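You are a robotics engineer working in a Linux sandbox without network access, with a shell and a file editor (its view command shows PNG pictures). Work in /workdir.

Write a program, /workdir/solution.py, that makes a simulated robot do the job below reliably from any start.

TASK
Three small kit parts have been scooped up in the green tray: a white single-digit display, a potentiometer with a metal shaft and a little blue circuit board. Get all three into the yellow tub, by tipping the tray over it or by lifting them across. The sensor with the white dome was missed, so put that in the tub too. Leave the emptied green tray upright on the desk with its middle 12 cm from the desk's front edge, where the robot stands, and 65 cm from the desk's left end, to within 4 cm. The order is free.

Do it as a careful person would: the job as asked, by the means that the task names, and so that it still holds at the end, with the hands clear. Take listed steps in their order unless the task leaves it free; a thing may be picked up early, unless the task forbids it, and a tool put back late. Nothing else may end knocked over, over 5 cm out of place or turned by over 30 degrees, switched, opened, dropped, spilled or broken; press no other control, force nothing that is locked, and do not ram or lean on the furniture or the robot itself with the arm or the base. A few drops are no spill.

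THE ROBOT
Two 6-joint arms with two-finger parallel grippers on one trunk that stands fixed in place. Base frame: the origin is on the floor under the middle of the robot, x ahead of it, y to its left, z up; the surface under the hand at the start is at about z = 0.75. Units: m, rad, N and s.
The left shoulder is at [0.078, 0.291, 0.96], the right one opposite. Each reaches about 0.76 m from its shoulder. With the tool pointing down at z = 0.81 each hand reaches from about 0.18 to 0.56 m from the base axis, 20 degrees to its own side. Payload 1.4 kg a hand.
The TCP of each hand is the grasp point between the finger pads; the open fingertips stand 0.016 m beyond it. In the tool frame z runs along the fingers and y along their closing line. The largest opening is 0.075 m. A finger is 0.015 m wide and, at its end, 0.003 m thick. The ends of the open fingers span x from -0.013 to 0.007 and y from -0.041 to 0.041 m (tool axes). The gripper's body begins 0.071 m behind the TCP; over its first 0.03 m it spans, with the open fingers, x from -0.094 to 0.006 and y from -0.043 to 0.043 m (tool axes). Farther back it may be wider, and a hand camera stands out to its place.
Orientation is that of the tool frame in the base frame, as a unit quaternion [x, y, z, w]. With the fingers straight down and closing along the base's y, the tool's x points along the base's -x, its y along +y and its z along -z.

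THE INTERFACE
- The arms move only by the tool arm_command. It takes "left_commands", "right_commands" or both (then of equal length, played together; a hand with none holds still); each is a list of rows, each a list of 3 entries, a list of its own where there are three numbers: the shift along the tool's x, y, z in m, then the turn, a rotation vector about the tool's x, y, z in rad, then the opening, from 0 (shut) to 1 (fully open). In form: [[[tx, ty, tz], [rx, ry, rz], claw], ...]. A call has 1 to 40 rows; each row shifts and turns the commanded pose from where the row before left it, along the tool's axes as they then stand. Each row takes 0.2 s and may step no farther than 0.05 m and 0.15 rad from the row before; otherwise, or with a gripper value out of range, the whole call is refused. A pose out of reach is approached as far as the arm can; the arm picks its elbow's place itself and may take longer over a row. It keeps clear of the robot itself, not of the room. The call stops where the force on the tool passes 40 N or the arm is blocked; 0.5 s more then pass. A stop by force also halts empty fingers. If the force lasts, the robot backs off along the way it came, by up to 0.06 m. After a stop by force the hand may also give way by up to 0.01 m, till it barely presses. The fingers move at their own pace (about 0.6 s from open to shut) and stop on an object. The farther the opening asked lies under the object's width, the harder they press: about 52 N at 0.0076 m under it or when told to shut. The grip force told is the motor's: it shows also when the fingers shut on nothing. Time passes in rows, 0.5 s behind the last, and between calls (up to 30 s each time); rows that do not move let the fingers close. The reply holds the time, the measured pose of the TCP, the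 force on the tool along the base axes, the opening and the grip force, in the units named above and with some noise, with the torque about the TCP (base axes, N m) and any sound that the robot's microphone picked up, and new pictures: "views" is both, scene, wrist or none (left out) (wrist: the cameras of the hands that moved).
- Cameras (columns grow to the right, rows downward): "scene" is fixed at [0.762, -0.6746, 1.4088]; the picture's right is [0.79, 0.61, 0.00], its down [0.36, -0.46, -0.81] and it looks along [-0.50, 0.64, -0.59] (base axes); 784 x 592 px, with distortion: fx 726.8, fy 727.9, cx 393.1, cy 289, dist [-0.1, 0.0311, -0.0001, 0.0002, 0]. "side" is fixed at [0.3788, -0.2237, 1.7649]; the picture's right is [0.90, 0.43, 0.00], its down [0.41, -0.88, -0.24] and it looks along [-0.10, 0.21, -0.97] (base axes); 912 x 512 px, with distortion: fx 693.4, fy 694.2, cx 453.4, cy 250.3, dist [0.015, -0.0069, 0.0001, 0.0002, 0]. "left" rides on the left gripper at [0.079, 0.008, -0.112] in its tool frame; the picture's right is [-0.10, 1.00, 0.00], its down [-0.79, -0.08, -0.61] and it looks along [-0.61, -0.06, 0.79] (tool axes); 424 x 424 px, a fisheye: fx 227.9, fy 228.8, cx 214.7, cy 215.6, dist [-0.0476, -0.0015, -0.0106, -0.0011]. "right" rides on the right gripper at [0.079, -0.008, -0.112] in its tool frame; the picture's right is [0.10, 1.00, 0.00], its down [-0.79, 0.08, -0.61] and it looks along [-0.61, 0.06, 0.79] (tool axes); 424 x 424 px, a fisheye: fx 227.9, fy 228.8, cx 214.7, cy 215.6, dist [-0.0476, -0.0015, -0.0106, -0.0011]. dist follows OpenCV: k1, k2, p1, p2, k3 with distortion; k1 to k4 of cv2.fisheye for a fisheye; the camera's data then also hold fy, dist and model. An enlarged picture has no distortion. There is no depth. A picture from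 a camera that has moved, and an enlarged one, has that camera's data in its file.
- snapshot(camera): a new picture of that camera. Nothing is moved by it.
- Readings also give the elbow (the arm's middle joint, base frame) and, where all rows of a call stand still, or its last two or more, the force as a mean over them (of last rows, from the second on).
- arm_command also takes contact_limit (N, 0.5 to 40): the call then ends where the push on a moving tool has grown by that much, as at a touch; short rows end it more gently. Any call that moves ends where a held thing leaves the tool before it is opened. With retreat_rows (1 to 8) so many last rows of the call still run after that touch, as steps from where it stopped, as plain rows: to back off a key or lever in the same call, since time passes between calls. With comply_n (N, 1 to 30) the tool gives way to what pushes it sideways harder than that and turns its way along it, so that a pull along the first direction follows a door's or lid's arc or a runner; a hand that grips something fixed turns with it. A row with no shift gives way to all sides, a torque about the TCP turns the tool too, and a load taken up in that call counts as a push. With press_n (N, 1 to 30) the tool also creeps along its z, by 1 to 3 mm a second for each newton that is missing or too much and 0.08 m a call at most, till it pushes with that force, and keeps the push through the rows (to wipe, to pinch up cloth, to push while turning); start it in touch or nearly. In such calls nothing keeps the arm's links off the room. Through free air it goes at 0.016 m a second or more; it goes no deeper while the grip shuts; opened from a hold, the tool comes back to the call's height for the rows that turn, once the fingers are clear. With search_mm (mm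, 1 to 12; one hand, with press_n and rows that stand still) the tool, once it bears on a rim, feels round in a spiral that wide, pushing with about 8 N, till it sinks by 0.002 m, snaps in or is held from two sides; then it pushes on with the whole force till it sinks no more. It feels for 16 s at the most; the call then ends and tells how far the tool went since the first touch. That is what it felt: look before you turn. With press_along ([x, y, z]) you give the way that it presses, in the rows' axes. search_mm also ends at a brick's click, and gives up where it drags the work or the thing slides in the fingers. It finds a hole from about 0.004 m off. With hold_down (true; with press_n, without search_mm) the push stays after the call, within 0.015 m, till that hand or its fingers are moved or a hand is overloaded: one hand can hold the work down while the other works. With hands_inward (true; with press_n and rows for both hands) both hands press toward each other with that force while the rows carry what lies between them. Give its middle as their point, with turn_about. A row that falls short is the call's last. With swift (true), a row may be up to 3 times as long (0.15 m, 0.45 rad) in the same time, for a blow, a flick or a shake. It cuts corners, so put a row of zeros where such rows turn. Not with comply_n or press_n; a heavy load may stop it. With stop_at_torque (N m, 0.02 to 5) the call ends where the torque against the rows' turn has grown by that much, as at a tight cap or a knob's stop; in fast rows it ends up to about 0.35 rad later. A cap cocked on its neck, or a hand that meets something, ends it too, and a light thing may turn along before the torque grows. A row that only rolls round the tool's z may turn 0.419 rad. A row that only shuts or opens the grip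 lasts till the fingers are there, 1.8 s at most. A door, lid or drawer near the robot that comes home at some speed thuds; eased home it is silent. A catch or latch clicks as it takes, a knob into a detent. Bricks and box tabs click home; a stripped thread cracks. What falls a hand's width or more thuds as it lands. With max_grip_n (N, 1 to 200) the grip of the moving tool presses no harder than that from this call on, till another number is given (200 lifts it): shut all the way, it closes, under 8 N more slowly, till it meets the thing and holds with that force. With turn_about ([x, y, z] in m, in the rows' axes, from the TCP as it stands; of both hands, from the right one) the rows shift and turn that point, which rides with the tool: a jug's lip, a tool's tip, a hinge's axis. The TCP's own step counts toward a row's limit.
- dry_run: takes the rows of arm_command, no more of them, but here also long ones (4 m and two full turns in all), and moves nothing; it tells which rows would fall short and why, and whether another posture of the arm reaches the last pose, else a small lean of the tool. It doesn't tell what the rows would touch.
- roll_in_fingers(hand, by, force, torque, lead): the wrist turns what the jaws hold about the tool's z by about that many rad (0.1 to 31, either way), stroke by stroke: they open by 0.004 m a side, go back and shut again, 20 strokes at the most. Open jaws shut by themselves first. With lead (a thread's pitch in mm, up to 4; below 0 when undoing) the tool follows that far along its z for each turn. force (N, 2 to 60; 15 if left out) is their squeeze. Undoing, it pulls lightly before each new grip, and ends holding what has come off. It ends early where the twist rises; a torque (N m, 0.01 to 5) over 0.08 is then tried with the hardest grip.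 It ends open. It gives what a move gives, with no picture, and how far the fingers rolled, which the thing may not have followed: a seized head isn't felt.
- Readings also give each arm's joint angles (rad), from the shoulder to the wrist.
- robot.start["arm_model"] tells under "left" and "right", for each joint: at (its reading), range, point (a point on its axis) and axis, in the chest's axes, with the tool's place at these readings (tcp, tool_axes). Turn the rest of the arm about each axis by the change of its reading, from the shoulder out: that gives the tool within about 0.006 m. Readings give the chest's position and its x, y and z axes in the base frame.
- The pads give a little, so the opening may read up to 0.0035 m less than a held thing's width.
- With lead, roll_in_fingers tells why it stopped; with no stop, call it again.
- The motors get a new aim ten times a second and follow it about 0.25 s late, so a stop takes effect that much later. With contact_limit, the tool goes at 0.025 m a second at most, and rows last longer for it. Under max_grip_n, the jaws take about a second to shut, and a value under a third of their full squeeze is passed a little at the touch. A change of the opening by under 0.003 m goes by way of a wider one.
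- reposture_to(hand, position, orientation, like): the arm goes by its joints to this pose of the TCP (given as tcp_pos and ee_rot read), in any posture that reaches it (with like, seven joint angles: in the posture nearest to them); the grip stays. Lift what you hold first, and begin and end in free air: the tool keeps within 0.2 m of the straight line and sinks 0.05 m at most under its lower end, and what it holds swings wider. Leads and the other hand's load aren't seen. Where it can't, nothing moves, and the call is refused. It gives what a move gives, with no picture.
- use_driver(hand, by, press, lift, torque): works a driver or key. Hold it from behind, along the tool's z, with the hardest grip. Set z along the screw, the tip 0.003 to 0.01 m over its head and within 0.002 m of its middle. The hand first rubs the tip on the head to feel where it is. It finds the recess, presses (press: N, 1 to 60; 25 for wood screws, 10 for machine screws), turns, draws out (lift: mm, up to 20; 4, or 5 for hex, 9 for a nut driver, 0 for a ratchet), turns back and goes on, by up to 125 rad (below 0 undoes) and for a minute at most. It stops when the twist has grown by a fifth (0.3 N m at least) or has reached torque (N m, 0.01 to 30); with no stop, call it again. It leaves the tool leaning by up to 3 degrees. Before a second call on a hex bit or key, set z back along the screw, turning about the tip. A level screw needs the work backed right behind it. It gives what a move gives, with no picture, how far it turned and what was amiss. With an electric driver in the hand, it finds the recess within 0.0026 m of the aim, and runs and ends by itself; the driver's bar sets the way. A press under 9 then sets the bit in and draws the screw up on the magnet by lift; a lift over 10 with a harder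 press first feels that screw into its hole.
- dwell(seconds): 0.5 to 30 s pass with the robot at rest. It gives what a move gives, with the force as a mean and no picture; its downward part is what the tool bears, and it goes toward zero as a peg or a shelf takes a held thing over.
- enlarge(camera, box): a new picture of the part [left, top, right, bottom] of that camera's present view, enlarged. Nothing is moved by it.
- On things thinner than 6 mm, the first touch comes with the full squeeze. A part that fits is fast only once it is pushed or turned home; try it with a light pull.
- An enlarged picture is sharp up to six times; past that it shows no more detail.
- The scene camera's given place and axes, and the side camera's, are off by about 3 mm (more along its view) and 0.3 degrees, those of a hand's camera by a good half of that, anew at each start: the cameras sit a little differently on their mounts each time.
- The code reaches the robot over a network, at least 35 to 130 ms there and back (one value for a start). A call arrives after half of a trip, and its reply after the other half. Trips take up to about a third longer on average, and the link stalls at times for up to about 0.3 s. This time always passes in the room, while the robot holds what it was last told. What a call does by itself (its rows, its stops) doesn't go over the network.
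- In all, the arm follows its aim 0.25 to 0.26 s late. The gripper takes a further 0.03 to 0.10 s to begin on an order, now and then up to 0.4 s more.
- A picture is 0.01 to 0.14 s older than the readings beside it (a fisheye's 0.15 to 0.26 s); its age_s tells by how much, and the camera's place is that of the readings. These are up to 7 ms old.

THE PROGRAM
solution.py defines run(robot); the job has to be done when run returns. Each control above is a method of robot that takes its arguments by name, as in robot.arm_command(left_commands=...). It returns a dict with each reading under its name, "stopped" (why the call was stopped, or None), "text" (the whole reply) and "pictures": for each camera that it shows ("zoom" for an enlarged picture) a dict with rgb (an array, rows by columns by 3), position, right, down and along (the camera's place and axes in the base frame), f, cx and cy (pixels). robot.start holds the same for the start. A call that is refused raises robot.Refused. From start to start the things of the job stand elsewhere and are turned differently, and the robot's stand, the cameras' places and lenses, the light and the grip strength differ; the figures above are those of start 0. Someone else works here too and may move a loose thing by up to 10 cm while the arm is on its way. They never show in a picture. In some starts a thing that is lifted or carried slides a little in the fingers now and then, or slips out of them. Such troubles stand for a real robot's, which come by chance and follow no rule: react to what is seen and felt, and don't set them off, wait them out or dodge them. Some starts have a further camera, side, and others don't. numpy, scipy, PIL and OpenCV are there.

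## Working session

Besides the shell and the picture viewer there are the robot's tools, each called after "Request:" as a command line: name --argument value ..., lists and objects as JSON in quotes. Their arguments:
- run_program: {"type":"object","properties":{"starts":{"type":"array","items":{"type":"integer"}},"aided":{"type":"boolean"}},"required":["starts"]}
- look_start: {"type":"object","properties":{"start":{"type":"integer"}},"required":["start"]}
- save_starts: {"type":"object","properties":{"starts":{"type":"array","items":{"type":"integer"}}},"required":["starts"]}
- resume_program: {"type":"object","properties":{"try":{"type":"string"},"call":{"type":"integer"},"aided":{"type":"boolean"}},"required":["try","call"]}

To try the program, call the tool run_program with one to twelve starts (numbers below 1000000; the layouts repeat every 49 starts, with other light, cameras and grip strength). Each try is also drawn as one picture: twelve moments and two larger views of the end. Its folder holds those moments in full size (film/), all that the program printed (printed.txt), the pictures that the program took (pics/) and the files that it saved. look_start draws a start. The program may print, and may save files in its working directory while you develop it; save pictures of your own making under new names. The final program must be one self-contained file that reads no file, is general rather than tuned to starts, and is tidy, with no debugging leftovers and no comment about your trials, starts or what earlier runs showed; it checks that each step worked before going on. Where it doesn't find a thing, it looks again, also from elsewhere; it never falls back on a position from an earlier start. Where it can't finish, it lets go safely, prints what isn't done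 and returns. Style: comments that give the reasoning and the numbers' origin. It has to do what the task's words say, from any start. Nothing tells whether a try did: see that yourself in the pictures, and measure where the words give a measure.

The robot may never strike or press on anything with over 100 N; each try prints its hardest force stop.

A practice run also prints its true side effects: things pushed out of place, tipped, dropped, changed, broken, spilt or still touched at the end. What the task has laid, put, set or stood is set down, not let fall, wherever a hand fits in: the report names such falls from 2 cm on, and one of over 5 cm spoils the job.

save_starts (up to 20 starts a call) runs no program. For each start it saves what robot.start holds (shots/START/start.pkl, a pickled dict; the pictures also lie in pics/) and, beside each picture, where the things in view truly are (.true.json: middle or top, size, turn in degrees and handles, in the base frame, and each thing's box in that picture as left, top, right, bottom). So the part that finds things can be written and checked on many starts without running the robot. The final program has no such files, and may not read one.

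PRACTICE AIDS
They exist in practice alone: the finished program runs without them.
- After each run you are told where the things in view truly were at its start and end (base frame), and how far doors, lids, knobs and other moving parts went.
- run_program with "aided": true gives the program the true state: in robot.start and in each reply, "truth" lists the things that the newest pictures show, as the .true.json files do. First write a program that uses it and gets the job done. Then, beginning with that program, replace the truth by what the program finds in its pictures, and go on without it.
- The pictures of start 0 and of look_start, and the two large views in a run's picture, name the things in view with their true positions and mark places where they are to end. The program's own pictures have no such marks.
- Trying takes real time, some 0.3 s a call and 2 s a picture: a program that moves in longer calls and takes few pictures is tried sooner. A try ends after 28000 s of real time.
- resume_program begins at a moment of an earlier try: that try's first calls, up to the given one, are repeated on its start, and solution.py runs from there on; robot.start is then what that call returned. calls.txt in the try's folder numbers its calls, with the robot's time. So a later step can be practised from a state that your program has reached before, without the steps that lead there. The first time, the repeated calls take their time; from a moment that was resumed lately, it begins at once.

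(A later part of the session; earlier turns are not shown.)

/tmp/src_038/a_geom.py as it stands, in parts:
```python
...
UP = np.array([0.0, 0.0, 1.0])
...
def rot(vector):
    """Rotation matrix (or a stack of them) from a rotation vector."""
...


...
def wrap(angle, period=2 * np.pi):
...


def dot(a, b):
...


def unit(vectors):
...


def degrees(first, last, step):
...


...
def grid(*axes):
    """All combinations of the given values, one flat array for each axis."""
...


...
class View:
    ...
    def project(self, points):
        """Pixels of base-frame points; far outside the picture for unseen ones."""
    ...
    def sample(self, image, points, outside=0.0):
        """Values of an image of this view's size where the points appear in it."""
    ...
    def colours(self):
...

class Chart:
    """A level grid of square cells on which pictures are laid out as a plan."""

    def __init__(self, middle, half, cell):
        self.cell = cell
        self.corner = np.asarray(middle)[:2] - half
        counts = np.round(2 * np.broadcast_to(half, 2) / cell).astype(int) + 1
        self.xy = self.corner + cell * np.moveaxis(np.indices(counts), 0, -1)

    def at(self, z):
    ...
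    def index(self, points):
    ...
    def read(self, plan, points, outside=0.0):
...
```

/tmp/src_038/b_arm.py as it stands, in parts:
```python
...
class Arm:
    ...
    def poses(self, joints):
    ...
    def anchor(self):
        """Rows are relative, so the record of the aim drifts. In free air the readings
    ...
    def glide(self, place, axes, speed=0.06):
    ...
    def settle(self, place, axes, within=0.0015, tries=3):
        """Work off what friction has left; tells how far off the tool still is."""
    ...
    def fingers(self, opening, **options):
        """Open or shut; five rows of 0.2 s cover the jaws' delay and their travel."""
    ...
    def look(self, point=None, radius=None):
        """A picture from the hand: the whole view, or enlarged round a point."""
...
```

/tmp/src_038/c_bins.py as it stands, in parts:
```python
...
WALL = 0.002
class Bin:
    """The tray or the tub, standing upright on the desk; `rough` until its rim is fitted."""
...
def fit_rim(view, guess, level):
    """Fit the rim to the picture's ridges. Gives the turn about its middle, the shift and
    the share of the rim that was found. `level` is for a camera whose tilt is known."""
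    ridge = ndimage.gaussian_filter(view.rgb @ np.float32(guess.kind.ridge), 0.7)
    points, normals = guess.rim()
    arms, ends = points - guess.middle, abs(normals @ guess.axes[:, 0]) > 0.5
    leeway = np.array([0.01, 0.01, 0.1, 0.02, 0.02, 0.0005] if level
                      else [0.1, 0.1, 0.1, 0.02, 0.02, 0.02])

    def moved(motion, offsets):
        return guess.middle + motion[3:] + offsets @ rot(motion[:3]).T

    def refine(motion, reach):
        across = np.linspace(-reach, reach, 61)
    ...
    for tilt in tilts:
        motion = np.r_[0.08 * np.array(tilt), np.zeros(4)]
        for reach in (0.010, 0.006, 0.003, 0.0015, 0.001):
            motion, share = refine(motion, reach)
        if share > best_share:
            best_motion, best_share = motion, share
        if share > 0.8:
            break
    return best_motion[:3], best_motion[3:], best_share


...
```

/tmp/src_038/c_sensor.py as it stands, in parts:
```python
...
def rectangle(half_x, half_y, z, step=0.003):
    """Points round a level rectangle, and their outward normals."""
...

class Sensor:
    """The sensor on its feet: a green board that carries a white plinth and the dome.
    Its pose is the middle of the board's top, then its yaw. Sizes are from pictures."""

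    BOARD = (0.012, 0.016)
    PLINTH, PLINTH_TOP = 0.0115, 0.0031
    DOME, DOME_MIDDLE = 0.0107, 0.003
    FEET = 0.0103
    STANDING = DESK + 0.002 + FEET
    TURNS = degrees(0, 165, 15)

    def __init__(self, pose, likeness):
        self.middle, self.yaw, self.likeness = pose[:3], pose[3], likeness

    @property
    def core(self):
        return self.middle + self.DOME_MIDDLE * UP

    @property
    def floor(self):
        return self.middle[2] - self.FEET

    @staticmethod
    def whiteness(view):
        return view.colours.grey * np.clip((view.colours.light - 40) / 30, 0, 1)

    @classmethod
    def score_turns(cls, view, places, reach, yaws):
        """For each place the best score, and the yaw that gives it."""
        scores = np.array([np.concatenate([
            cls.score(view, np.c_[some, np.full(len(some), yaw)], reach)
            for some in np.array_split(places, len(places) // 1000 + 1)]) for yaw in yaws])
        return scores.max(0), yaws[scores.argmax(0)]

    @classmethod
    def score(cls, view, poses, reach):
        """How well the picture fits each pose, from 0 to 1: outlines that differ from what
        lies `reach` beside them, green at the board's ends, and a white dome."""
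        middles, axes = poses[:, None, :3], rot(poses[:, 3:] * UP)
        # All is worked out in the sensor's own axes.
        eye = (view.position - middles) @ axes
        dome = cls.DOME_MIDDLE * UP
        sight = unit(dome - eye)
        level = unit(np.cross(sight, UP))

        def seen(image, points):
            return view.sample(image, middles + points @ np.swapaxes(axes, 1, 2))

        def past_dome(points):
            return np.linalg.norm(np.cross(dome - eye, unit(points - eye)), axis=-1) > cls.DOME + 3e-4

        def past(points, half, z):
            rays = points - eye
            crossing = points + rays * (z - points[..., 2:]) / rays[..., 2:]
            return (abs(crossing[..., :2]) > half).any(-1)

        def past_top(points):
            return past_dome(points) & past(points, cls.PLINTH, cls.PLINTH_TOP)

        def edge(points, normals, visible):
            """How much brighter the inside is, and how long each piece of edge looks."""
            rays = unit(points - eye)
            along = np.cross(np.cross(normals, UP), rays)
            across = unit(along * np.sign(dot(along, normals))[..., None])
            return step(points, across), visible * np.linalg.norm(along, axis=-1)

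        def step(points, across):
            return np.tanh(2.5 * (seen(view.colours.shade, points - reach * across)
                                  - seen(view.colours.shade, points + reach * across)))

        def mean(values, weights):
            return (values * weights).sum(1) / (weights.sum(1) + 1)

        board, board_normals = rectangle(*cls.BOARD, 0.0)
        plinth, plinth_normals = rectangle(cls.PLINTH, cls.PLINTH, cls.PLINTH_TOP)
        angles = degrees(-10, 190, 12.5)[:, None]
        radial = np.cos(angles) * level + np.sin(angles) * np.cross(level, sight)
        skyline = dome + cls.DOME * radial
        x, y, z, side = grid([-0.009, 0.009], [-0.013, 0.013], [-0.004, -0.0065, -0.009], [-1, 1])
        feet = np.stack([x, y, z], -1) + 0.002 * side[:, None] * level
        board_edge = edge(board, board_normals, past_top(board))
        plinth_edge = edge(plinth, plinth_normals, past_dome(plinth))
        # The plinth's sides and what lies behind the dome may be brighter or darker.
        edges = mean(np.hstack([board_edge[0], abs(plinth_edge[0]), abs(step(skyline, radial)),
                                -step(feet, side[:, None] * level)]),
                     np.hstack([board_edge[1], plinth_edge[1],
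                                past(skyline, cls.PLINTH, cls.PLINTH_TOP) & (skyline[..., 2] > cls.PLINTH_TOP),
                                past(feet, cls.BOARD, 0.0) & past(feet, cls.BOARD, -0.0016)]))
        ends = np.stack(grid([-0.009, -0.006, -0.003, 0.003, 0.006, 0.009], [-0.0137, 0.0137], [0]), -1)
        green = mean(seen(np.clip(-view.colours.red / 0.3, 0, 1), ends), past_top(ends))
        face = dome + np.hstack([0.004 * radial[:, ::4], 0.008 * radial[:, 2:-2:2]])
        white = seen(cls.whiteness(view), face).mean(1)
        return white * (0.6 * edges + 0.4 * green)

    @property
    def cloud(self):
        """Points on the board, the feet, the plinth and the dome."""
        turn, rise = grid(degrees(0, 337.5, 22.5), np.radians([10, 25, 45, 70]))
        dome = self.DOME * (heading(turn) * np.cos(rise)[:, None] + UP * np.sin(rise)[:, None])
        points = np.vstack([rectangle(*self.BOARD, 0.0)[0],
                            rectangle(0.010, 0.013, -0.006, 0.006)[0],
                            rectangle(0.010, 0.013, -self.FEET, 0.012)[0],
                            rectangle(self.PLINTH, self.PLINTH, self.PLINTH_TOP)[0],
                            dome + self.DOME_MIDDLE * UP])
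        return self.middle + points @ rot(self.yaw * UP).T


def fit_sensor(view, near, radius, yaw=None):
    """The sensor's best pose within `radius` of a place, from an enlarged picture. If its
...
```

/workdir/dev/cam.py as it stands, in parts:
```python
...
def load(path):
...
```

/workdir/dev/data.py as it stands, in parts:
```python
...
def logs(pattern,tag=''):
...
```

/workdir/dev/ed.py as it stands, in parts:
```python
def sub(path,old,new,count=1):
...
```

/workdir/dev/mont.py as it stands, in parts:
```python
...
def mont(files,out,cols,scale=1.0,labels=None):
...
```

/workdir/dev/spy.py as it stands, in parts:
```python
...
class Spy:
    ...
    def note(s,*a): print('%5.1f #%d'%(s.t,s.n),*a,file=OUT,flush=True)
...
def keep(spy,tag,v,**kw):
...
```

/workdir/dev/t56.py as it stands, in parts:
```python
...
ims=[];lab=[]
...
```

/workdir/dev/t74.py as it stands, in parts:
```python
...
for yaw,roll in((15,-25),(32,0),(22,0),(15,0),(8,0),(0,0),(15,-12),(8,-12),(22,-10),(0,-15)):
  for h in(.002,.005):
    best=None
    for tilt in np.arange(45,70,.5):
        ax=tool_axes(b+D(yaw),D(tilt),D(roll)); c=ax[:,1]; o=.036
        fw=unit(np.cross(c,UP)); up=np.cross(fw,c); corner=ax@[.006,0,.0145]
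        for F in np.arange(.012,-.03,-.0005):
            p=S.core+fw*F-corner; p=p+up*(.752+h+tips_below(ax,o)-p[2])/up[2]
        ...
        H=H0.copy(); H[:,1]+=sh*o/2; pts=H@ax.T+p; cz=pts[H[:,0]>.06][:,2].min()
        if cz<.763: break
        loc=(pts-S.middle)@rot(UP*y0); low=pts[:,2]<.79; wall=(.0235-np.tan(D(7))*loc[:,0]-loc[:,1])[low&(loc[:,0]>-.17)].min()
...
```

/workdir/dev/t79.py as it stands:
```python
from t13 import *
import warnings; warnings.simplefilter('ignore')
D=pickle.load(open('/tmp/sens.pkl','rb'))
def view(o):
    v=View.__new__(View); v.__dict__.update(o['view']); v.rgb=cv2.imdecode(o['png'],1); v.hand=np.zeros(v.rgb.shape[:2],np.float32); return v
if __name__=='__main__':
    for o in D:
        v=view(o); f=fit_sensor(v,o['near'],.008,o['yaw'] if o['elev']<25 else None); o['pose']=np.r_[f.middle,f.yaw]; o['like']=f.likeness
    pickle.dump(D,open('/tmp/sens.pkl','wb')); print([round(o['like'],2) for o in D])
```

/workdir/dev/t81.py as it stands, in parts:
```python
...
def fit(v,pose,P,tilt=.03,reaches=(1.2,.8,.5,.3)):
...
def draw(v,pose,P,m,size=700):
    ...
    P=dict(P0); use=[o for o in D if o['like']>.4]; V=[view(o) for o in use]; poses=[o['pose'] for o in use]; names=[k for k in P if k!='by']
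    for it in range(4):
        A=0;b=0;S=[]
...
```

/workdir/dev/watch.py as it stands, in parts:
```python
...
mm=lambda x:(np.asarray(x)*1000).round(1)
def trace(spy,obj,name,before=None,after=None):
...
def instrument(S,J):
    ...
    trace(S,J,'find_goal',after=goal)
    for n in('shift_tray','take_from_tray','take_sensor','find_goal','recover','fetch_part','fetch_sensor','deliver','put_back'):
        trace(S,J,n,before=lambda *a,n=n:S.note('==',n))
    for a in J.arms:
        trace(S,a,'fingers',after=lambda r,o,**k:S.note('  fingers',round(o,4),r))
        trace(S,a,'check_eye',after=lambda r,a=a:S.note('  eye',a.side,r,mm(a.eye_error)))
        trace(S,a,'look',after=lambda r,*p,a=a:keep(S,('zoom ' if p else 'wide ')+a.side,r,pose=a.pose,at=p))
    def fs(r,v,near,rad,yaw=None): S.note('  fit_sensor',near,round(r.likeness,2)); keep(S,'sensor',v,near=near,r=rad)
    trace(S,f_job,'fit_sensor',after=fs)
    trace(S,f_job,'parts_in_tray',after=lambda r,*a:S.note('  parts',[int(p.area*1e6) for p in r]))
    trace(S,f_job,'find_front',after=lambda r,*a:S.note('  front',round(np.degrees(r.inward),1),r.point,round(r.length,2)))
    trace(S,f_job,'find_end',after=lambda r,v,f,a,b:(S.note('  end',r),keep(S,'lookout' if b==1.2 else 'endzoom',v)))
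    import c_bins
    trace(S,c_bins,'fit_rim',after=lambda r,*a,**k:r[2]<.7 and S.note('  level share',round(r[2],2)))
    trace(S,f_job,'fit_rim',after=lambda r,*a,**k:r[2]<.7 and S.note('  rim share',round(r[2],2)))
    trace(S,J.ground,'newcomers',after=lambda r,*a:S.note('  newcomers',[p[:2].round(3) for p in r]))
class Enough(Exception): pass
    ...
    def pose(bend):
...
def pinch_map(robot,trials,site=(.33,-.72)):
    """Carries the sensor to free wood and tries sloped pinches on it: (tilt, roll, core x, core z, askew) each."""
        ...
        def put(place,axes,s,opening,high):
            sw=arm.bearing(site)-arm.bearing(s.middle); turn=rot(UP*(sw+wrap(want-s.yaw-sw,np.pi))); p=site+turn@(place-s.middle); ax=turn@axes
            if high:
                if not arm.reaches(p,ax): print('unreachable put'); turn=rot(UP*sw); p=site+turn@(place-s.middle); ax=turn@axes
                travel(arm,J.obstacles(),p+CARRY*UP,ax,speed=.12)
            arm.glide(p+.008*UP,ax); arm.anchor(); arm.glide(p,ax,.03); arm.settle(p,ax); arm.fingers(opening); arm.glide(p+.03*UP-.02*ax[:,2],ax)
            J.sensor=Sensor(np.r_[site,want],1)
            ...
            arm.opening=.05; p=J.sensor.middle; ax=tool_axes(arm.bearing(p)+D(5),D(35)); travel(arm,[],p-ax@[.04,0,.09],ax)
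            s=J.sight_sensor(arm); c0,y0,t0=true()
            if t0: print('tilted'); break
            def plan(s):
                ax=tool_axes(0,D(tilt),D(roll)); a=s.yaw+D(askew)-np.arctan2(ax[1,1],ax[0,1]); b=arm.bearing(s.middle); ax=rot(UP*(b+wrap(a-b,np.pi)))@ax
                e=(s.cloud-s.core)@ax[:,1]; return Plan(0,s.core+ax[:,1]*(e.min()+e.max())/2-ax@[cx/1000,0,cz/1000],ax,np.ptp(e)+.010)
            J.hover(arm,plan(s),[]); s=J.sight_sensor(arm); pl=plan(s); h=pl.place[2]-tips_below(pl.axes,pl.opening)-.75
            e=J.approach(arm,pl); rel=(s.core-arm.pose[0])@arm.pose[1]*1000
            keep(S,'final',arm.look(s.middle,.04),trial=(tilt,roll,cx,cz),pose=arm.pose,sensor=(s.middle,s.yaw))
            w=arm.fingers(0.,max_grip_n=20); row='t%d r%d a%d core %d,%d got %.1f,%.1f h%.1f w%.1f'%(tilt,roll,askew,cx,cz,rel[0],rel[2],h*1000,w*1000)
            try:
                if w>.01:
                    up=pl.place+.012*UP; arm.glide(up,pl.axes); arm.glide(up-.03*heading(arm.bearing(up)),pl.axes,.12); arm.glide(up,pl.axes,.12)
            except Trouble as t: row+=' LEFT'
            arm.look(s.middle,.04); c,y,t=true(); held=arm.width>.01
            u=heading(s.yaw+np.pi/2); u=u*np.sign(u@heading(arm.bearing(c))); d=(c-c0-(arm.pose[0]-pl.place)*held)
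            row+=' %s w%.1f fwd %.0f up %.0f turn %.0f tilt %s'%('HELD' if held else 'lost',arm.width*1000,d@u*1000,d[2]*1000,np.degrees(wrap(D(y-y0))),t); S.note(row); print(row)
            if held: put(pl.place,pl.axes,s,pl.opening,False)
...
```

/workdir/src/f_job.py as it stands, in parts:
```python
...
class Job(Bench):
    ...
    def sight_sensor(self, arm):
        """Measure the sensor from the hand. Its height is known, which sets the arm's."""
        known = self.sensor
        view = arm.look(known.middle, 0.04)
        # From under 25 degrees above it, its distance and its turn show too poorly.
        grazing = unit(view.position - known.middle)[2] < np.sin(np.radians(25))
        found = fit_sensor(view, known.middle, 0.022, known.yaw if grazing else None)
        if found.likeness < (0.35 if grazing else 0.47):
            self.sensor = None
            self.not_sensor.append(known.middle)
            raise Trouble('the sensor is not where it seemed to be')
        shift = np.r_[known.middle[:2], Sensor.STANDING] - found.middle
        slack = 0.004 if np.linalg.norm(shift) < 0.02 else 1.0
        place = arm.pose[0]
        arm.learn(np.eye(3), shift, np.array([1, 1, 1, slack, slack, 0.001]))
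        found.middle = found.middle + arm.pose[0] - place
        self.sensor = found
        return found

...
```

```bash
cd /workdir/dev; sed -i 's/^P0=.*/P0=dict(bx=11.85,by=15.85,p=11.45,ph=3.4,r=11.1,dz=2.8,fx=9.03,fy=12.55,fr=2.02,F=10.15)/; s/for it in range(4)/for it in range(7)/' t81.py; python t81.py > /tmp/o81.txt; head -9 /tmp/o81.txt; grep -E "start(104|112|14|6|988|1025) " /tmp/o81.txt; grep -h "eye " ../runs/0[23]*/notes.txt | awk '{$1="";$2="";print}' | sort -u; cat > t82.py <<'E'
from t81 import *
P,use=pickle.load(open('/tmp/sens6.pkl','rb')); ims=[];lab=[]
for key in sys.argv[1:]:
    r,n=key.split('#'); o=[o for o in use if o['run'].endswith(r) and o['n']==int(n)][0]; v=view(o); pose,m=fit(v,o['pose6'],P,reaches=(.4,.3)); ims.append(draw(v,pose,P,m)); lab.append(key)
mont(ims,'/tmp/a.png',2,1.0,lab)
E
python t82.py 035_start988#156 035_start988#159 035_start104#151 035_start104#154
```

```text
{'bx': 11.87, 'by': 15.85, 'p': 11.47, 'ph': 3.41, 'r': 11.17, 'dz': 2.78, 'fx': 9.06, 'fy': 12.58, 'fr': 2.03, 'F': 10.17} [0.5  0.57 0.61 0.65]
{'bx': 11.89, 'by': 15.85, 'p': 11.48, 'ph': 3.41, 'r': 11.22, 'dz': 2.76, 'fx': 9.07, 'fy': 12.6, 'fr': 2.04, 'F': 10.18} [0.51 0.58 0.61 0.65]
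{'bx': 11.9, 'by': 15.85, 'p': 11.48, 'ph': 3.41, 'r': 11.25, 'dz': 2.73, 'fx': 9.08, 'fy': 12.6, 'fr': 2.04, 'F': 10.19} [0.5  0.57 0.61 0.66]
{'bx': 11.91, 'by': 15.85, 'p': 11.49, 'ph': 3.41, 'r': 11.28, 'dz': 2.71, 'fx': 9.09, 'fy': 12.6, 'fr': 2.04, 'F': 10.2} [0.5  0.57 0.62 0.65]
{'bx': 11.91, 'by': 15.85, 'p': 11.5, 'ph': 3.41, 'r': 11.31, 'dz': 2.69, 'fx': 9.09, 'fy': 12.6, 'fr': 2.05, 'F': 10.2} [0.5  0.57 0.62 0.66]
{'bx': 11.92, 'by': 15.85, 'p': 11.5, 'ph': 3.41, 'r': 11.32, 'dz': 2.67, 'fx': 9.09, 'fy': 12.6, 'fr': 2.05, 'F': 10.21} [0.5  0.57 0.62 0.65]
{'bx': 11.92, 'by': 15.85, 'p': 11.5, 'ph': 3.41, 'r': 11.33, 'dz': 2.66, 'fx': 9.1, 'fy': 12.6, 'fr': 2.05, 'F': 10.21} [0.49 0.56 0.62 0.66]
scene range err % [-0.3  0.5  1.3 -0.3  0.6  1.1  1.2  0.8  1.4  1.   0.9  0.2 -0.3  1.   0.2 -0.2  0.9 -0.3] 0.7018694268904446
026_start11 152 el37 share 0.69 dr 7.1 z -3.1 tilt [0.1 0.1] yaw -0.8
026_start14 166 el69 share 0.20 dr -5.9 z 14.5 tilt [0.4 0.2] yaw -1.7
026_start14 169 el34 share 0.52 dr 5.9 z -2.1 tilt [ 0.1 -0.6] yaw -1.4
026_start6 194 el53 share 0.44 dr 2.6 z 0.4 tilt [0. 0.] yaw -0.6
026_start6 197 el75 share 0.58 dr -0.3 z 0.9 tilt [ 1.4 -0.1] yaw -0.6
026_start6 200 el33 share 0.61 dr 4.9 z 2.2 tilt [-0.  1.] yaw -0.7
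028_start988 21 el36 share 0.68 dr 6.7 z -0.8 tilt [-0.4 -0.1] yaw -0.6
028_start988 24 el19 share 0.57 dr 3.5 z -2.4 tilt [0.1 0.5] yaw -0.8
031_start988 21 el36 share 0.65 dr 7.1 z -0.9 tilt [-0.3 -0. ] yaw -0.6
031_start988 24 el18 share 0.60 dr 3.7 z -2.7 tilt [-0.1  0.5] yaw -0.7
035_start1025 171 el40 share 0.61 dr 7.8 z -2.0 tilt [0.3 0.6] yaw -0.6
035_start1025 174 el20 share 0.53 dr 8.0 z -3.1 tilt [-0.  -0.7] yaw -1.2
035_start1025 190 el33 share 0.64 dr 5.0 z -2.6 tilt [0.3 0.4] yaw -0.4
035_start1025 193 el22 share 0.54 dr 3.6 z -2.5 tilt [ 0.1 -0.9] yaw -0.8
035_start104 151 el76 share 0.60 dr 0.1 z 0.7 tilt [ 1.2 -0.1] yaw -0.2
035_start104 154 el20 share 0.55 dr -1.1 z 1.0 tilt [-0.4 -1.4] yaw -0.6
035_start112 164 el74 share 0.56 dr -0.2 z -0.8 tilt [-1.4 -1.9] yaw -1.6
035_start112 167 el73 share 0.61 dr 0.4 z -0.5 tilt [ 0.1 -0.6] yaw -2.2
035_start112 170 el20 share 0.59 dr 1.4 z -1.2 tilt [-0.8  0.8] yaw -1.6
035_start988 156 el37 share 0.68 dr 6.7 z -3.1 tilt [0.2 0.1] yaw -0.7
035_start988 159 el18 share 0.62 dr 6.7 z -2.4 tilt [-0.1 -0.1] yaw -0.7
035_start988 178 el16 share 0.66 dr 9.1 z -0.6 tilt [-0.2 -0.4] yaw -0.6
035_start988 197 el17 share 0.65 dr 8.4 z -2.8 tilt [-0.2 -0.2] yaw -0.6
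035_start988 213 el30 share 0.64 dr 9.9 z -4.5 tilt [-0.5  0.1] yaw -0.4
035_start988 216 el12 share 0.59 dr 7.0 z -2.6 tilt [-0.5  0.1] yaw -0.8
035_start988 233 el33 share 0.68 dr 10.0 z -4.7 tilt [ 0.2 -0.1] yaw -0.4
035_start988 236 el15 share 0.62 dr 6.7 z -2.4 tilt [-0.1  0. ] yaw -0.8
035_start988 245 el30 share 0.49 dr 6.5 z 0.2 tilt [ 0.3 -0.3] yaw -0.6
  eye left True [ 0.1 0. -0.4]
  eye left True [ 0.4 0.2 -0.7]
  eye left True [ 0.8 -0.6 -0.5]
  eye left True [ 0.9 -1.1 -1.3]
  eye left True [ 1.1 -0.2 0.2]
  eye left True [ 1.1 -0.4 -0.2]
  eye left True [ 1.2 -0.3 -0.7]
  eye left True [ 1.2 -0.5 -0.7]
  eye left True [ 1.8 -0.2 0.2]
  eye left True [ 2. 0.1 -0.1]
  eye left True [ 3.3 -1. -2.2]
  eye left True [-0.1 -0.2 -0.6]
  eye left True [-0.3 -0.7 1.2]
  eye left True [-0.8 -1.2 3.8]
  eye left True [-0.9 1. -1.5]
  eye left True [-1.1 0.8 -1.6]
  eye left True [-1.2 -1. 4. ]
  eye left True [-1.2 0.6 -1.8]
  eye left True [-1.3 -1.2 3.9]
  eye left True [-2.5 -0.4 1.7]
  eye left True [-3. -1.5 0.9]
  eye left True [-4.2 -1.4 2.1]
  eye left True [-4.2 -1.4 2.5]
  eye left True [-4.3 -1.4 2. ]
  eye left True [0.2 1. 3.4]
  eye right True [ 0.1 -0.7 -1.3]
  eye right True [ 0.1 -0.8 -0.9]
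  eye right True [ 0.4 -0.6 -3.6]
  eye right True [ 1. 0. -2.7]
  eye right True [ 1.1 0.2 -3.1]
  eye right True [ 1.3 -0.7 -2. ]
  eye right True [ 1.7 -0.3 -4.6]
  eye right True [ 1.7 -0.6 0.6]
  eye right True [ 1.9 -0.2 -4. ]
  eye right True [ 1.9 -0.6 0.3]
  eye right True [ 1.9 -2.1 -2.1]
  eye right True [ 2. -0.2 -3.9]
  eye right True [ 2.2 -2.1 -1.9]
  eye right True [ 2.6 -1.6 0.7]
  eye right True [ 2.6 -1.8 0.7]
  eye right True [ 3.8 -0.9 -0.4]
  eye right True [ 4.2 -0.5 -0.6]
  eye right True [ 4.2 -1.1 -0.6]
  eye right True [-0.1 0.2 -1. ]
  eye right True [-0.2 -0.5 2.2]
  eye right True [-0.3 -0.5 2.7]
  eye right True [-0.4 -0.3 2.6]
  eye right True [-0.6 -1.2 0.6]
  eye right True [-1.6 1. 3.2]
  eye right True [-1.6 1.2 2.8]
  eye right True [-1.8 -1.4 -1.6]
  eye right True [-1.8 1. 3.6]
  eye right True [-2.2 -1.3 0.5]
  eye right True [-2.2 0.4 2.4]
  eye right True [-2.4 0.6 2.3]
  eye right True [-2.9 1.3 0. ]
  eye right True [-3. 0.9 0.9]
  eye right True [0.1 0.3 2.4]
  eye right True [0.3 0.1 2.5]
```

View /tmp/a.png

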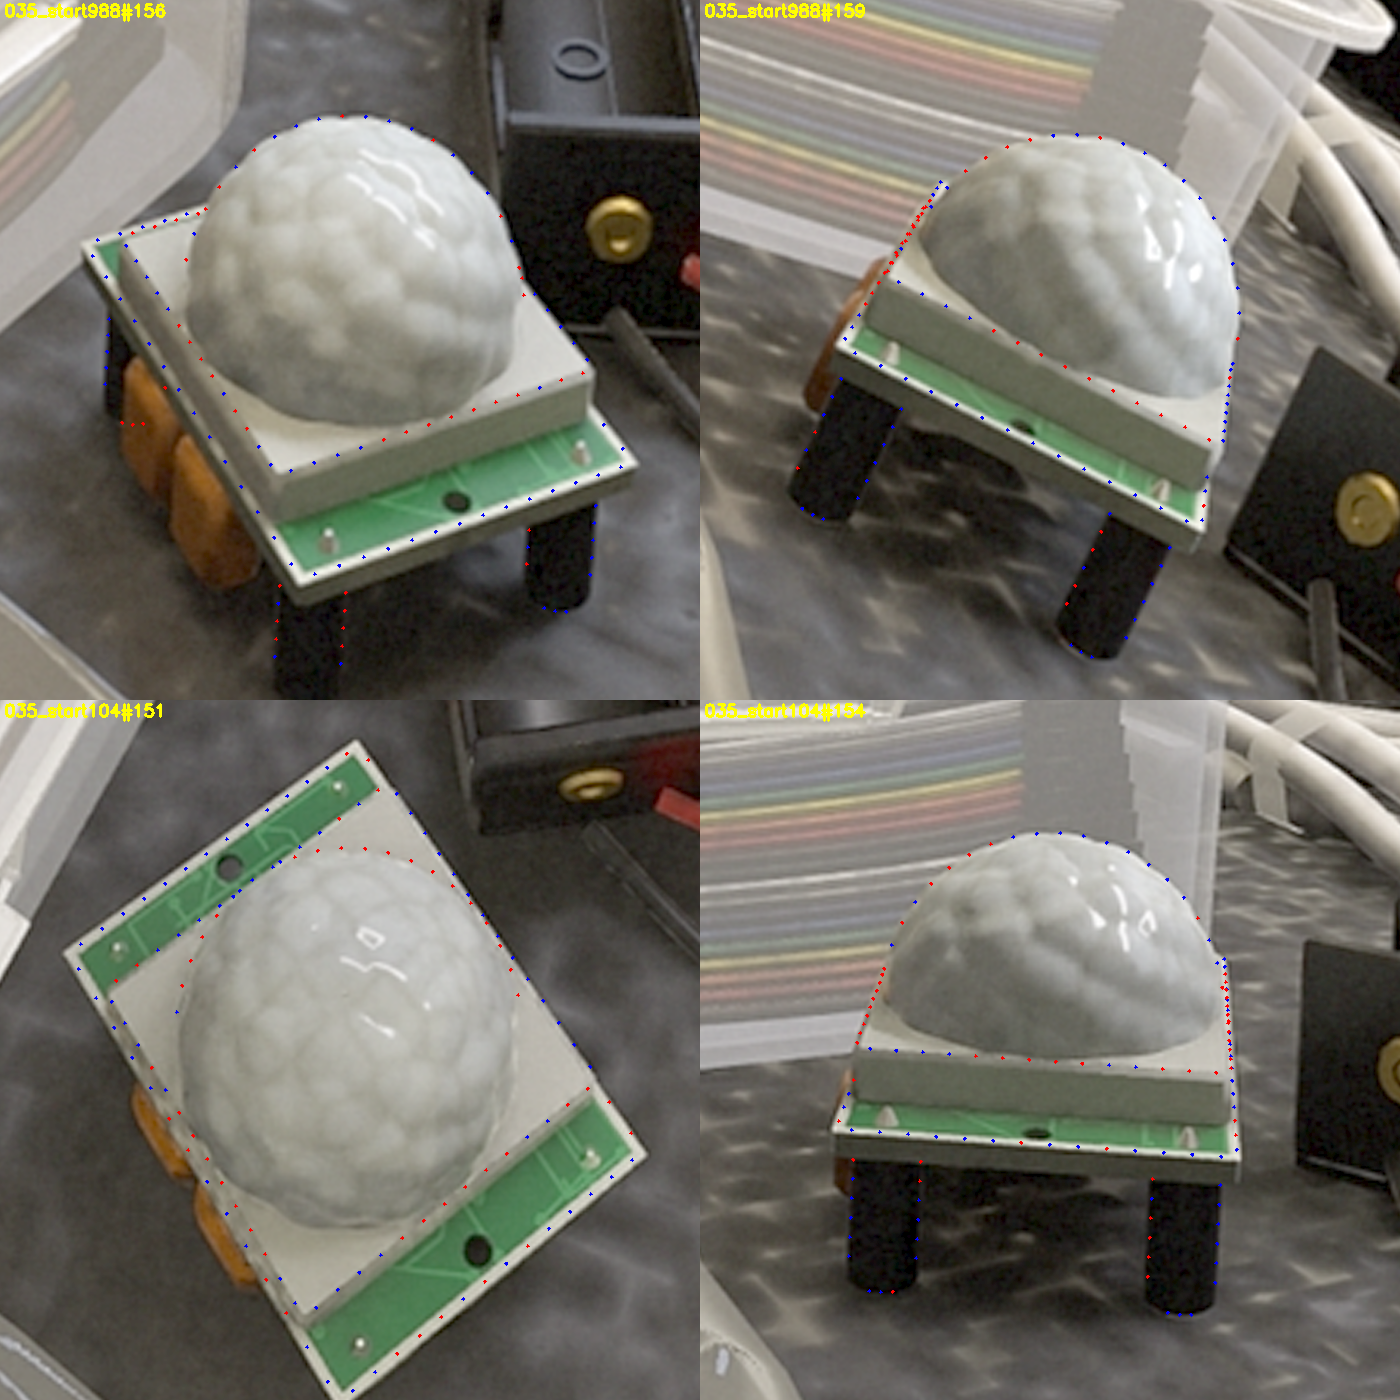

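```bash
cd /workdir/dev; cp ../src/c_sensor.py c_sensor_old.py; cp ../src/c_bins.py c_bins_old.py; python - <<'E'
from ed import sub
s=open('/workdir/src/a_geom.py').read()
new='''class Outline:
    """Points on a thing's edges, as offsets from its middle, that are turned and shifted
    until they lie on the edges of a picture. `leeway` is the likely size of that motion."""

    def __init__(self, view, middle, arms, normals, tangents, leeway):
        self.view, self.middle, self.leeway = view, middle, np.array(leeway)
        self.arms, self.normals, self.tangents = arms, normals, tangents
        self.motion = np.zeros(6)

    def placed(self, offsets, motion=None):
        motion = self.motion if motion is None else motion
        return self.middle + motion[3:] + offsets @ rot(motion[:3]).T

    def profiles(self, image, reach, outward):
        """The image across each edge, `reach` to either side of a line moved `outward`."""
        across = np.linspace(-reach, reach, 61)[:, None] + outward
        return self.view.sample(image, self.placed(self.arms[:, None] + self.normals[:, None] * across), np.nan)

    def snap(self, strength, reach, least):
        """Move to where each profile is strongest. Tells by how much (m) each point misses."""
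        view, strength = self.view, np.nan_to_num(strength)
        peak, last = strength.argmax(1), strength.shape[1] - 1
        found = (strength.max(1) > least) & (peak > 0) & (peak < last)
        misses = np.full(len(peak), np.inf)
        if found.sum() < 20:
            return misses
        on_edge = self.arms[found] + self.normals[found] * reach * (2 * peak[found, None] / last - 1)
        seen = view.project(self.placed(on_edge))
        square = unit(view.project(self.placed(on_edge + 0.001 * self.tangents[found])) - seen)[:, ::-1] * [1, -1]
        pixel = np.linalg.norm(self.middle - view.position) / view.focal[0]

        def misfit(motion):
            off = dot(view.project(self.placed(self.arms[found], motion)) - seen, square) * pixel
            return np.r_[off, 0.0001 * motion / self.leeway]

        fit = least_squares(misfit, self.motion, loss='cauchy', f_scale=max(0.0001, reach / 15),
                            x_scale=self.leeway, max_nfev=6)
        self.motion, misses[found] = fit.x, abs(fit.fun[:-6])
        return misses


class Chart:
'''
sub('a_geom','class Chart:\n',new)
s=open('/workdir/src/c_bins.py').read()
a=s.index("    arms, ends = points - guess.middle"); b=s.index("    return best_motion[:3]")
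s=s[:a]+'''    ends = abs(normals @ guess.axes[:, 0]) > 0.5
    rim = Outline(view, guess.middle, points - guess.middle, normals, np.cross(normals, UP),
                  [0.01, 0.01, 0.1, 0.02, 0.02, 0.0005] if level else [0.1, 0.1, 0.1, 0.02, 0.02, 0.02])
    tilts = [(0, 0)] if level else [(0, 0), (1, 0), (-1, 0), (0, 1), (0, -1)]
    best_motion, best_share = np.zeros(6), 0.0
    for tilt in tilts:
        rim.motion = np.r_[0.08 * np.array(tilt), np.zeros(4)]
        for reach in (0.010, 0.006, 0.003, 0.0015, 0.001):
            # The rim's top is a stripe that is brighter than what lies on either side of it.
            # Where the outer wall is turned away, its edge against the desk is plainer still.
            across = partial(rim.profiles, ridge, reach)
            rise, fall = across(-0.0004) - across(0.0004), across(0.0004 - WALL) - across(-0.0004 - WALL)
            skyline = dot(view.position - rim.placed(rim.arms), normals) < 0.003
            fitting = rim.snap(np.minimum(rise, fall) + 0.3 * (rise + fall)
                               + skyline[:, None] * np.maximum(rise, 0), reach, 2) < 0.00025
        # Two parallel sides alone would leave the bin free to slide along them.
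        share = min(fitting[ends].mean(), fitting[~ends].mean())
        if share > best_share:
            best_motion, best_share = rim.motion, share
        if share > 0.8:
            break
'''+s[b:]
open('/workdir/src/c_bins.py','w').write(s)

s=open('/workdir/src/c_sensor.py').read()
s=s.replace('''    BOARD = (0.012, 0.016)
    PLINTH, PLINTH_TOP = 0.0115, 0.0031
    DOME, DOME_MIDDLE = 0.0107, 0.003
    FEET = 0.0103
''','''    BOARD, BORDER = (0.012, 0.016), 0.0004
    PLINTH, PLINTH_TOP = 0.0114, 0.0034
    DOME, DOME_MIDDLE = 0.0112, 0.0027
    FEET, FOOT, STANCE = 0.0101, 0.002, (0.009, 0.0125)
''')
a=s.index("    @classmethod\n    def score(cls"); b=s.index("    @property\n    def cloud")
s=s[:a]+'''    @classmethod
    def past_top(cls, eye, points):
        """Whether neither dome nor plinth hides points from an eye, all in its own axes."""
        aside = np.linalg.norm(np.cross(cls.DOME_MIDDLE * UP - eye, unit(points - eye)), axis=-1)
        return (aside > cls.DOME - 2e-4) & past(eye, points, cls.PLINTH - 1e-5, cls.PLINTH_TOP)

    @classmethod
    def edges(cls, eye):
        """The edges of board, plinth, dome and feet as eyes see them, in the sensor's own axes.
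        Each is (points, the way across toward the darker side, how long each piece looks)."""
        dome = cls.DOME_MIDDLE * UP
        sight = unit(dome - eye)
        level = unit(np.cross(sight, UP))

        def rim(half_x, half_y, z):
            points, normals = rectangle(half_x, half_y, z)
            along = np.cross(np.cross(normals, UP), unit(points - eye))
            across = unit(along * np.sign(dot(along, normals))[..., None])
            return points + 0 * eye, across, cls.past_top(eye, points) * np.linalg.norm(along, axis=-1)

        angles = degrees(-10, 190, 12.5)[:, None]
        radial = np.cos(angles) * level + np.sin(angles) * np.cross(level, sight)
        skyline = dome + cls.DOME * radial
        x, y, z, side = grid([-1, 1], [-1, 1], [-0.004, -0.0065, -0.009], [-1, 1])
        outward = side[:, None] * level
        feet = np.c_[np.c_[x, y] * cls.STANCE, z] + cls.FOOT * outward
        return [rim(*cls.BOARD, 0.0), rim(cls.PLINTH, cls.PLINTH, cls.PLINTH_TOP),
                (skyline, radial, past(eye, skyline, cls.PLINTH, cls.PLINTH_TOP) & (skyline[..., 2] > cls.PLINTH_TOP)),
                (feet, -outward, past(eye, feet, cls.BOARD, 0.0) & past(eye, feet, cls.BOARD, -0.0016))]

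    @classmethod
    def score(cls, view, poses, reach):
        """How well the picture fits each pose, from 0 to 1: outlines that differ from what
        lies `reach` beside them, green at the board's ends, and a white dome."""
        middles, axes = poses[:, None, :3], rot(poses[:, 3:] * UP)
        eye = (view.position - middles) @ axes

        def seen(image, points):
            return view.sample(image, middles + points @ np.swapaxes(axes, 1, 2))

        def mean(values, weights):
            return (values * weights).sum(1) / (weights.sum(1) + 1)

        edges = cls.edges(eye)
        board, plinth, dome, feet = (np.tanh(2.5 * (seen(view.colours.shade, points - reach * across)
                                                    - seen(view.colours.shade, points + reach * across)))
                                     for points, across, _ in edges)
        # The plinth's sides and what lies behind the dome may be brighter or darker.
        outlined = mean(np.hstack([board, abs(plinth), abs(dome), feet]), np.hstack([edge[2] for edge in edges]))
        ends = np.stack(grid([-0.009, -0.006, -0.003, 0.003, 0.006, 0.009], [-0.0137, 0.0137], [0]), -1)
        green = mean(seen(np.clip(-view.colours.red / 0.3, 0, 1), ends), cls.past_top(eye, ends))
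        radial = edges[2][1]
        face = cls.DOME_MIDDLE * UP + np.hstack([0.004 * radial[:, ::4], 0.008 * radial[:, 2:-2:2]])
        return seen(cls.whiteness(view), face).mean(1) * (0.6 * outlined + 0.4 * green)

    def sharpen(self, view):
        """Fit its edges to a fraction of a pixel, since its distance shows only in its size:
        0.1 mm on each side makes 1.5 mm. Tells the share of the edges that was found."""
        axes = rot(self.yaw * UP)
        edges = self.edges((view.position - self.middle)[None, None] @ axes)
        points, across, shown = (np.concatenate([piece[0] for piece in field]) for field in zip(*edges))
        kinds = np.repeat(np.arange(4), [edge[2].size for edge in edges])[shown > 0, None]
        points[:edges[0][2].size, :2] *= 1 - self.BORDER / 2 / np.array(self.BOARD)
        arms, normals = points[shown > 0] @ axes.T, across[shown > 0] @ axes.T
        outline = Outline(view, self.middle, arms, normals, np.cross(normals, unit(self.middle - view.position)),
                          [0.03, 0.03, 0.1, 0.02, 0.02, 0.02])
        # In red light the green is dark, so the board's white border is a bright line.
        light = ndimage.gaussian_filter(np.sqrt(np.float32(view.rgb[..., 0])), 0.7)
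        for reach in (0.0012, 0.0008, 0.0005, 0.0003):
            at = partial(outline.profiles, light, reach)
            step, line = at(-0.00012) - at(0.00012), at(0.0) - (at(-0.00035) + at(0.00035)) / 2
            share = np.mean(outline.snap(np.choose(kinds, [line, step, abs(step), step]), reach, 0.4) < 0.0001)
        if share > 0.35:
            self.middle, self.yaw = self.middle + outline.motion[3:], self.yaw + outline.motion[2]
        return share

'''+s[b:]
s=s.replace('''class Sensor:''','''def past(eye, points, half, z):
    """Whether the lines of sight to points pass outside a level rectangle at height z."""
    rays = points - eye
    return (abs(points + rays * (z - points[..., 2:]) / rays[..., 2:])[..., :2] > half).any(-1)


class Sensor:''')
open('/workdir/src/c_sensor.py','w').write(s)
E
cat > t83.py <<'E'
from t81 import *
P,use=pickle.load(open('/tmp/sens6.pkl','rb')); R=[]; sc=[]
for o in use:
    v=view(o); f=fit_sensor(v,o['near'],.008,o['yaw']+.03 if o['elev']<25 else None); m0=f.middle; s=f.sharpen(v); x=o['pose6']; u=unit(x[:3]-v.position)
    if o['dist']>.5: sc.append((np.linalg.norm(f.middle-v.position)/np.linalg.norm(np.r_[o['true'][:2],.762]-v.position)-1)*100); continue
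    R.append([o['elev'],o['like'],f.likeness,s,(m0-x[:3])@u*1000,(f.middle-x[:3])@u*1000+7*o['dist'],np.degrees(wrap(f.yaw-x[3],np.pi))])
R=np.array(R); print('scene',np.round(sc,1),np.median(sc))
for lo,hi in((0,25),(25,50),(50,90)):
    r=R[(R[:,0]>lo)&(R[:,0]<hi)]; print(lo,len(r)); print(np.percentile(r,[0,10,50,90,100],axis=0).round(2))
E
python t83.py
```

```text
scene [-0.5 -0.2  0.4 -0.5 -0.2  0.4  0.6 -0.1  0.6  0.2  0.  -0.9 -0.6  0.1 -0.8 -0.6  0.5 -0.6] -0.14852100102879517
0 39
[[12.87  0.43  0.41  0.39 -9.21 -1.13 -0.49]
 [16.36  0.45  0.44  0.45 -7.69 -0.85 -0.15]
 [18.52  0.5   0.5   0.54 -5.3  -0.44  0.11]
 [22.06  0.6   0.56  0.64 -0.75  0.02  0.39]
 [23.99  0.64  0.65  0.67  1.13  0.32  0.84]]
25 38
[[ 30.58   0.53   0.55   0.53 -11.71  -1.33  -0.25]
 [ 33.74   0.76   0.78   0.62  -9.37  -1.16  -0.18]
 [ 36.82   0.81   0.81   0.69  -7.99  -0.72  -0.1 ]
 [ 39.76   0.85   0.84   0.75  -4.92  -0.11   0.02]
 [ 45.12   0.85   0.85   0.81  -3.68   0.14   0.18]]
50 6
[[53.07  0.41  0.4   0.   -2.84 -0.44 -0.54]
 [61.45  0.53  0.53  0.2  -2.2  -0.24 -0.42]
 [73.68  0.87  0.87  0.56 -0.71  0.19 -0.04]
 [76.38  0.89  0.88  0.68  3.32  4.46  0.17]
 [76.8   0.9   0.89  0.69  6.37  7.86  0.24]]
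```

```bash
cd /workdir/dev; python - <<'E'
from ed import sub
sub('f_job','''        # From under 25 degrees above it, its distance and its turn show too poorly.
''','''        # From under 25 degrees above it, a free search would mistake its distance and turn.
''')
sub('f_job','''        shift = np.r_[known.middle[:2], Sensor.STANDING] - found.middle
''','''        found.sharpen(view)
        shift = np.r_[known.middle[:2], Sensor.STANDING] - found.middle
''')
s=open('watch.py').read()
s=s.replace("    trace(S,f_job,'fit_sensor',after=fs)\n","    trace(S,f_job,'fit_sensor',after=fs)\n    trace(S,Sensor,'sharpen',after=lambda r,s,v:S.note('  sharp %.2f'%r,s.middle,np.degrees(s.yaw).round(1)))\n")
s=s.replace("""keep(S,'final',arm.look(s.middle,.04),trial=(tilt,roll,cx,cz),pose=arm.pose,sensor=(s.middle,s.yaw))""","""v=arm.look(s.middle,.04); keep(S,'final',v,trial=(tilt,roll,cx,cz),pose=arm.pose,sensor=(s.middle,s.yaw))
            f=copy(s); sh=f.sharpen(v); seen=' seen(%.2f) %s'%(sh,mm((f.core-arm.pose[0])@arm.pose[1]))""").replace("""rel[2],h*1000,w*1000)""","""rel[2],h*1000,w*1000)+seen""")
open('watch.py','w').write(s)
E
cat > t84.py <<'E'
from data import *
import c_bins,c_bins_old,warnings; warnings.simplefilter('ignore')
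d=[]
for e in logs('035*','inspect'):
    k='TRAY' if 'tray' in e['tag'] else 'TUB'; r=[m.fit_rim(e['v'],m.Bin(getattr(m,k),e['bin'][0]+[.003,.002,0],e['bin'][1]+.03),False) for m in (c_bins,c_bins_old)]
    d.append(abs(np.r_[r[0][0]-r[1][0],r[0][1]-r[1][1],r[0][2]-r[1][2]]))
print(len(d),np.max(d,0))
E
python t84.py; cat stub_pinch.py
```

```text
57 [0.0001 0.0007 0.     0.     0.     0.     0.02  ]
import sys; sys.path.insert(0,'/workdir/dev')
import watch
T=[(58,-25,x,z,0) for z in(6,8,10,12) for x in(3,6,9)]+[(61,-35,x,z,0) for z in(4,7,10,12) for x in(6,9,12)]
def run(robot): watch.pinch_map(robot,T)
```

```bash
cd /workdir/dev; sed -e 's/^for yaw,roll in.*/for yaw,roll in((15,-25),(8,-25),(12,-32),(5,-32),(10,-40),(3,-40),(7,-48),(0,-48)):/; s/for h in(.002,.005)/for h in(.002,.004,.006)/; s/np.arange(45,70,.5)/np.arange(55,80,.5)/; s/np.arange(.012,-.03,-.0005)/np.arange(.03,-.03,-.0005)/; s/if cz<.763: break/if cz<.765 or pts[H[:,2]<-.04][:,2].min()<.763: break/; s/o=.036/o=.034/' t74.py > t85.py; python t85.py 8; python - <<'E'
s=open('watch.py').read()
s=s.replace("""            arm.glide(p+.008*UP,ax); arm.anchor(); arm.glide(p,ax,.03); arm.settle(p,ax); arm.fingers(opening)""","""            with suppress(Trouble): arm.glide(p+.008*UP,ax); arm.anchor(); arm.glide(p,ax,.03); arm.settle(p,ax)
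            arm.fingers(opening)""")
open('watch.py','w').write(s)
E
```

```text
span 0.7188752395235212 long axis rel 31.034274021455648
y 15 r -25 h2 tilt 56.5 lowcorner  -5.0 core(x,z) [-0.4 16. ] slope -21 askew  -2 wall 10 holder 13 cam [ -93. -131.]
y 15 r -25 h4 tilt 57.5 lowcorner  -1.0 core(x,z) [ 3.8 14.2] slope -21 askew  -2 wall 6 holder 13 cam [ -92. -127.]
y 15 r -25 h6 tilt 58.0 lowcorner   1.0 core(x,z) [ 6.7 13.8] slope -21 askew  -2 wall 4 holder 13 cam [ -91. -125.]
y  8 r -25 h2 tilt 56.5 lowcorner  -3.0 core(x,z) [ 0.8 14.4] slope -21 askew  -9 wall 4 holder 14 cam [-107. -117.]
y  8 r -25 h4 tilt 57.5 lowcorner   0.5 core(x,z) [ 4.6 12.9] slope -21 askew  -9 wall 1 holder 13 cam [-106. -114.]
y  8 r -25 h6 tilt 58.0 lowcorner   2.5 core(x,z) [ 7.6 12.5] slope -21 askew  -9 wall -1 holder 12 cam [-105. -112.]
y 12 r -32 h2 tilt 59.0 lowcorner   7.5 core(x,z) [8.6 7.1] slope -27 askew  -1 wall -3 holder 6 cam [ -86. -121.]
y 12 r -32 h4 tilt 59.5 lowcorner  10.0 core(x,z) [11.8  6.4] slope -27 askew  -1 wall -5 holder 6 cam [ -86. -118.]
y 12 r -32 h6 tilt 60.5 lowcorner  13.5 core(x,z) [15.6  4.7] slope -27 askew  -2 wall -8 holder 5 cam [ -85. -115.]
y  5 r -32 h2 tilt 59.0 lowcorner   6.5 core(x,z) [8. 8.] slope -27 askew  -8 wall -6 holder 8 cam [-101. -110.]
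y  5 r -32 h4 tilt 59.5 lowcorner   8.5 core(x,z) [11.   7.6] slope -27 askew  -8 wall -7 holder 8 cam [-101. -108.]
y  5 r -32 h6 tilt 60.5 lowcorner  12.0 core(x,z) [14.7  5.9] slope -27 askew  -9 wall -10 holder 5 cam [ -99. -105.]
y 10 r -40 h2 tilt 62.0 lowcorner  20.5 core(x,z) [18.  -2.1] slope -35 askew   0 wall -17 holder -3 cam [ -78. -111.]
y 10 r -40 h4 tilt 63.0 lowcorner  24.0 core(x,z) [21.8 -3.8] slope -35 askew  -0 wall -19 holder -4 cam [ -77. -107.]
y 10 r -40 h6 tilt 63.5 lowcorner  26.5 core(x,z) [25.1 -4.7] slope -35 askew  -1 wall -22 holder -4 cam [ -77. -105.]
y  3 r -40 h2 tilt 62.0 lowcorner  16.5 core(x,z) [15.8  1.2] slope -35 askew  -7 wall -18 holder -0 cam [ -93. -104.]
y  3 r -40 h4 tilt 63.0 lowcorner  20.0 core(x,z) [19.6 -0.5] slope -35 askew  -7 wall -19 holder -2 cam [ -92. -100.]
y  3 r -40 h6 tilt 63.5 lowcorner  21.5 core(x,z) [22.3 -0.5] slope -35 askew  -8 wall -21 holder -2 cam [-92. -98.]
y  7 r -48 h2 tilt 66.0 lowcorner  30.0 core(x,z) [25.5 -8.5] slope -43 askew   0 wall -28 holder -9 cam [ -75. -102.]
y  7 r -48 h4 tilt 66.5 lowcorner  30.0 core(x,z) [27.7 -7.2] slope -43 askew  -0 wall -29 holder -7 cam [ -76. -101.]
y  7 r -48 h6 tilt 67.5 lowcorner  30.0 core(x,z) [29.7 -6.1] slope -43 askew  -1 wall -28 holder -5 cam [ -77. -100.]
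y  0 r -48 h2 tilt 66.0 lowcorner  26.0 core(x,z) [23.3 -5.2] slope -43 askew  -7 wall -30 holder -8 cam [-89. -95.]
y  0 r -48 h4 tilt 66.5 lowcorner  28.0 core(x,z) [26.6 -5.5] slope -43 askew  -7 wall -32 holder -9 cam [-89. -92.]
y  0 r -48 h6 tilt 67.5 lowcorner  30.0 core(x,z) [29.7 -6.1] slope -43 askew  -8 wall -33 holder -9 cam [-89. -90.]
```

```bash
cd /workdir; cat > solution.py <<'E'
import sys; sys.path.insert(0,'/workdir/dev')
import watch
T=[(57,-25,6,10,0),(57,-25,4,12,0),(57,-25,7,12,0),(57,-25,2,14,0),(59,-32,8.6,7,0),(59,-32,6,10,0),(59,-32,11,4.5,0),(59,-32,11,7,0),(59,-32,9,10,0),(59,-32,4,12.5,0),(59,-32,7,12.5,0),(59,-32,8,8,-10),(59,-32,8,8,10),(62,-40,9,8.5,0),(62,-40,12,5,0),(62,-40,6,12,0),(57,-25,0,16,0)]
def run(robot): watch.pinch_map(robot,T)
E
```

```text
(no output)
```

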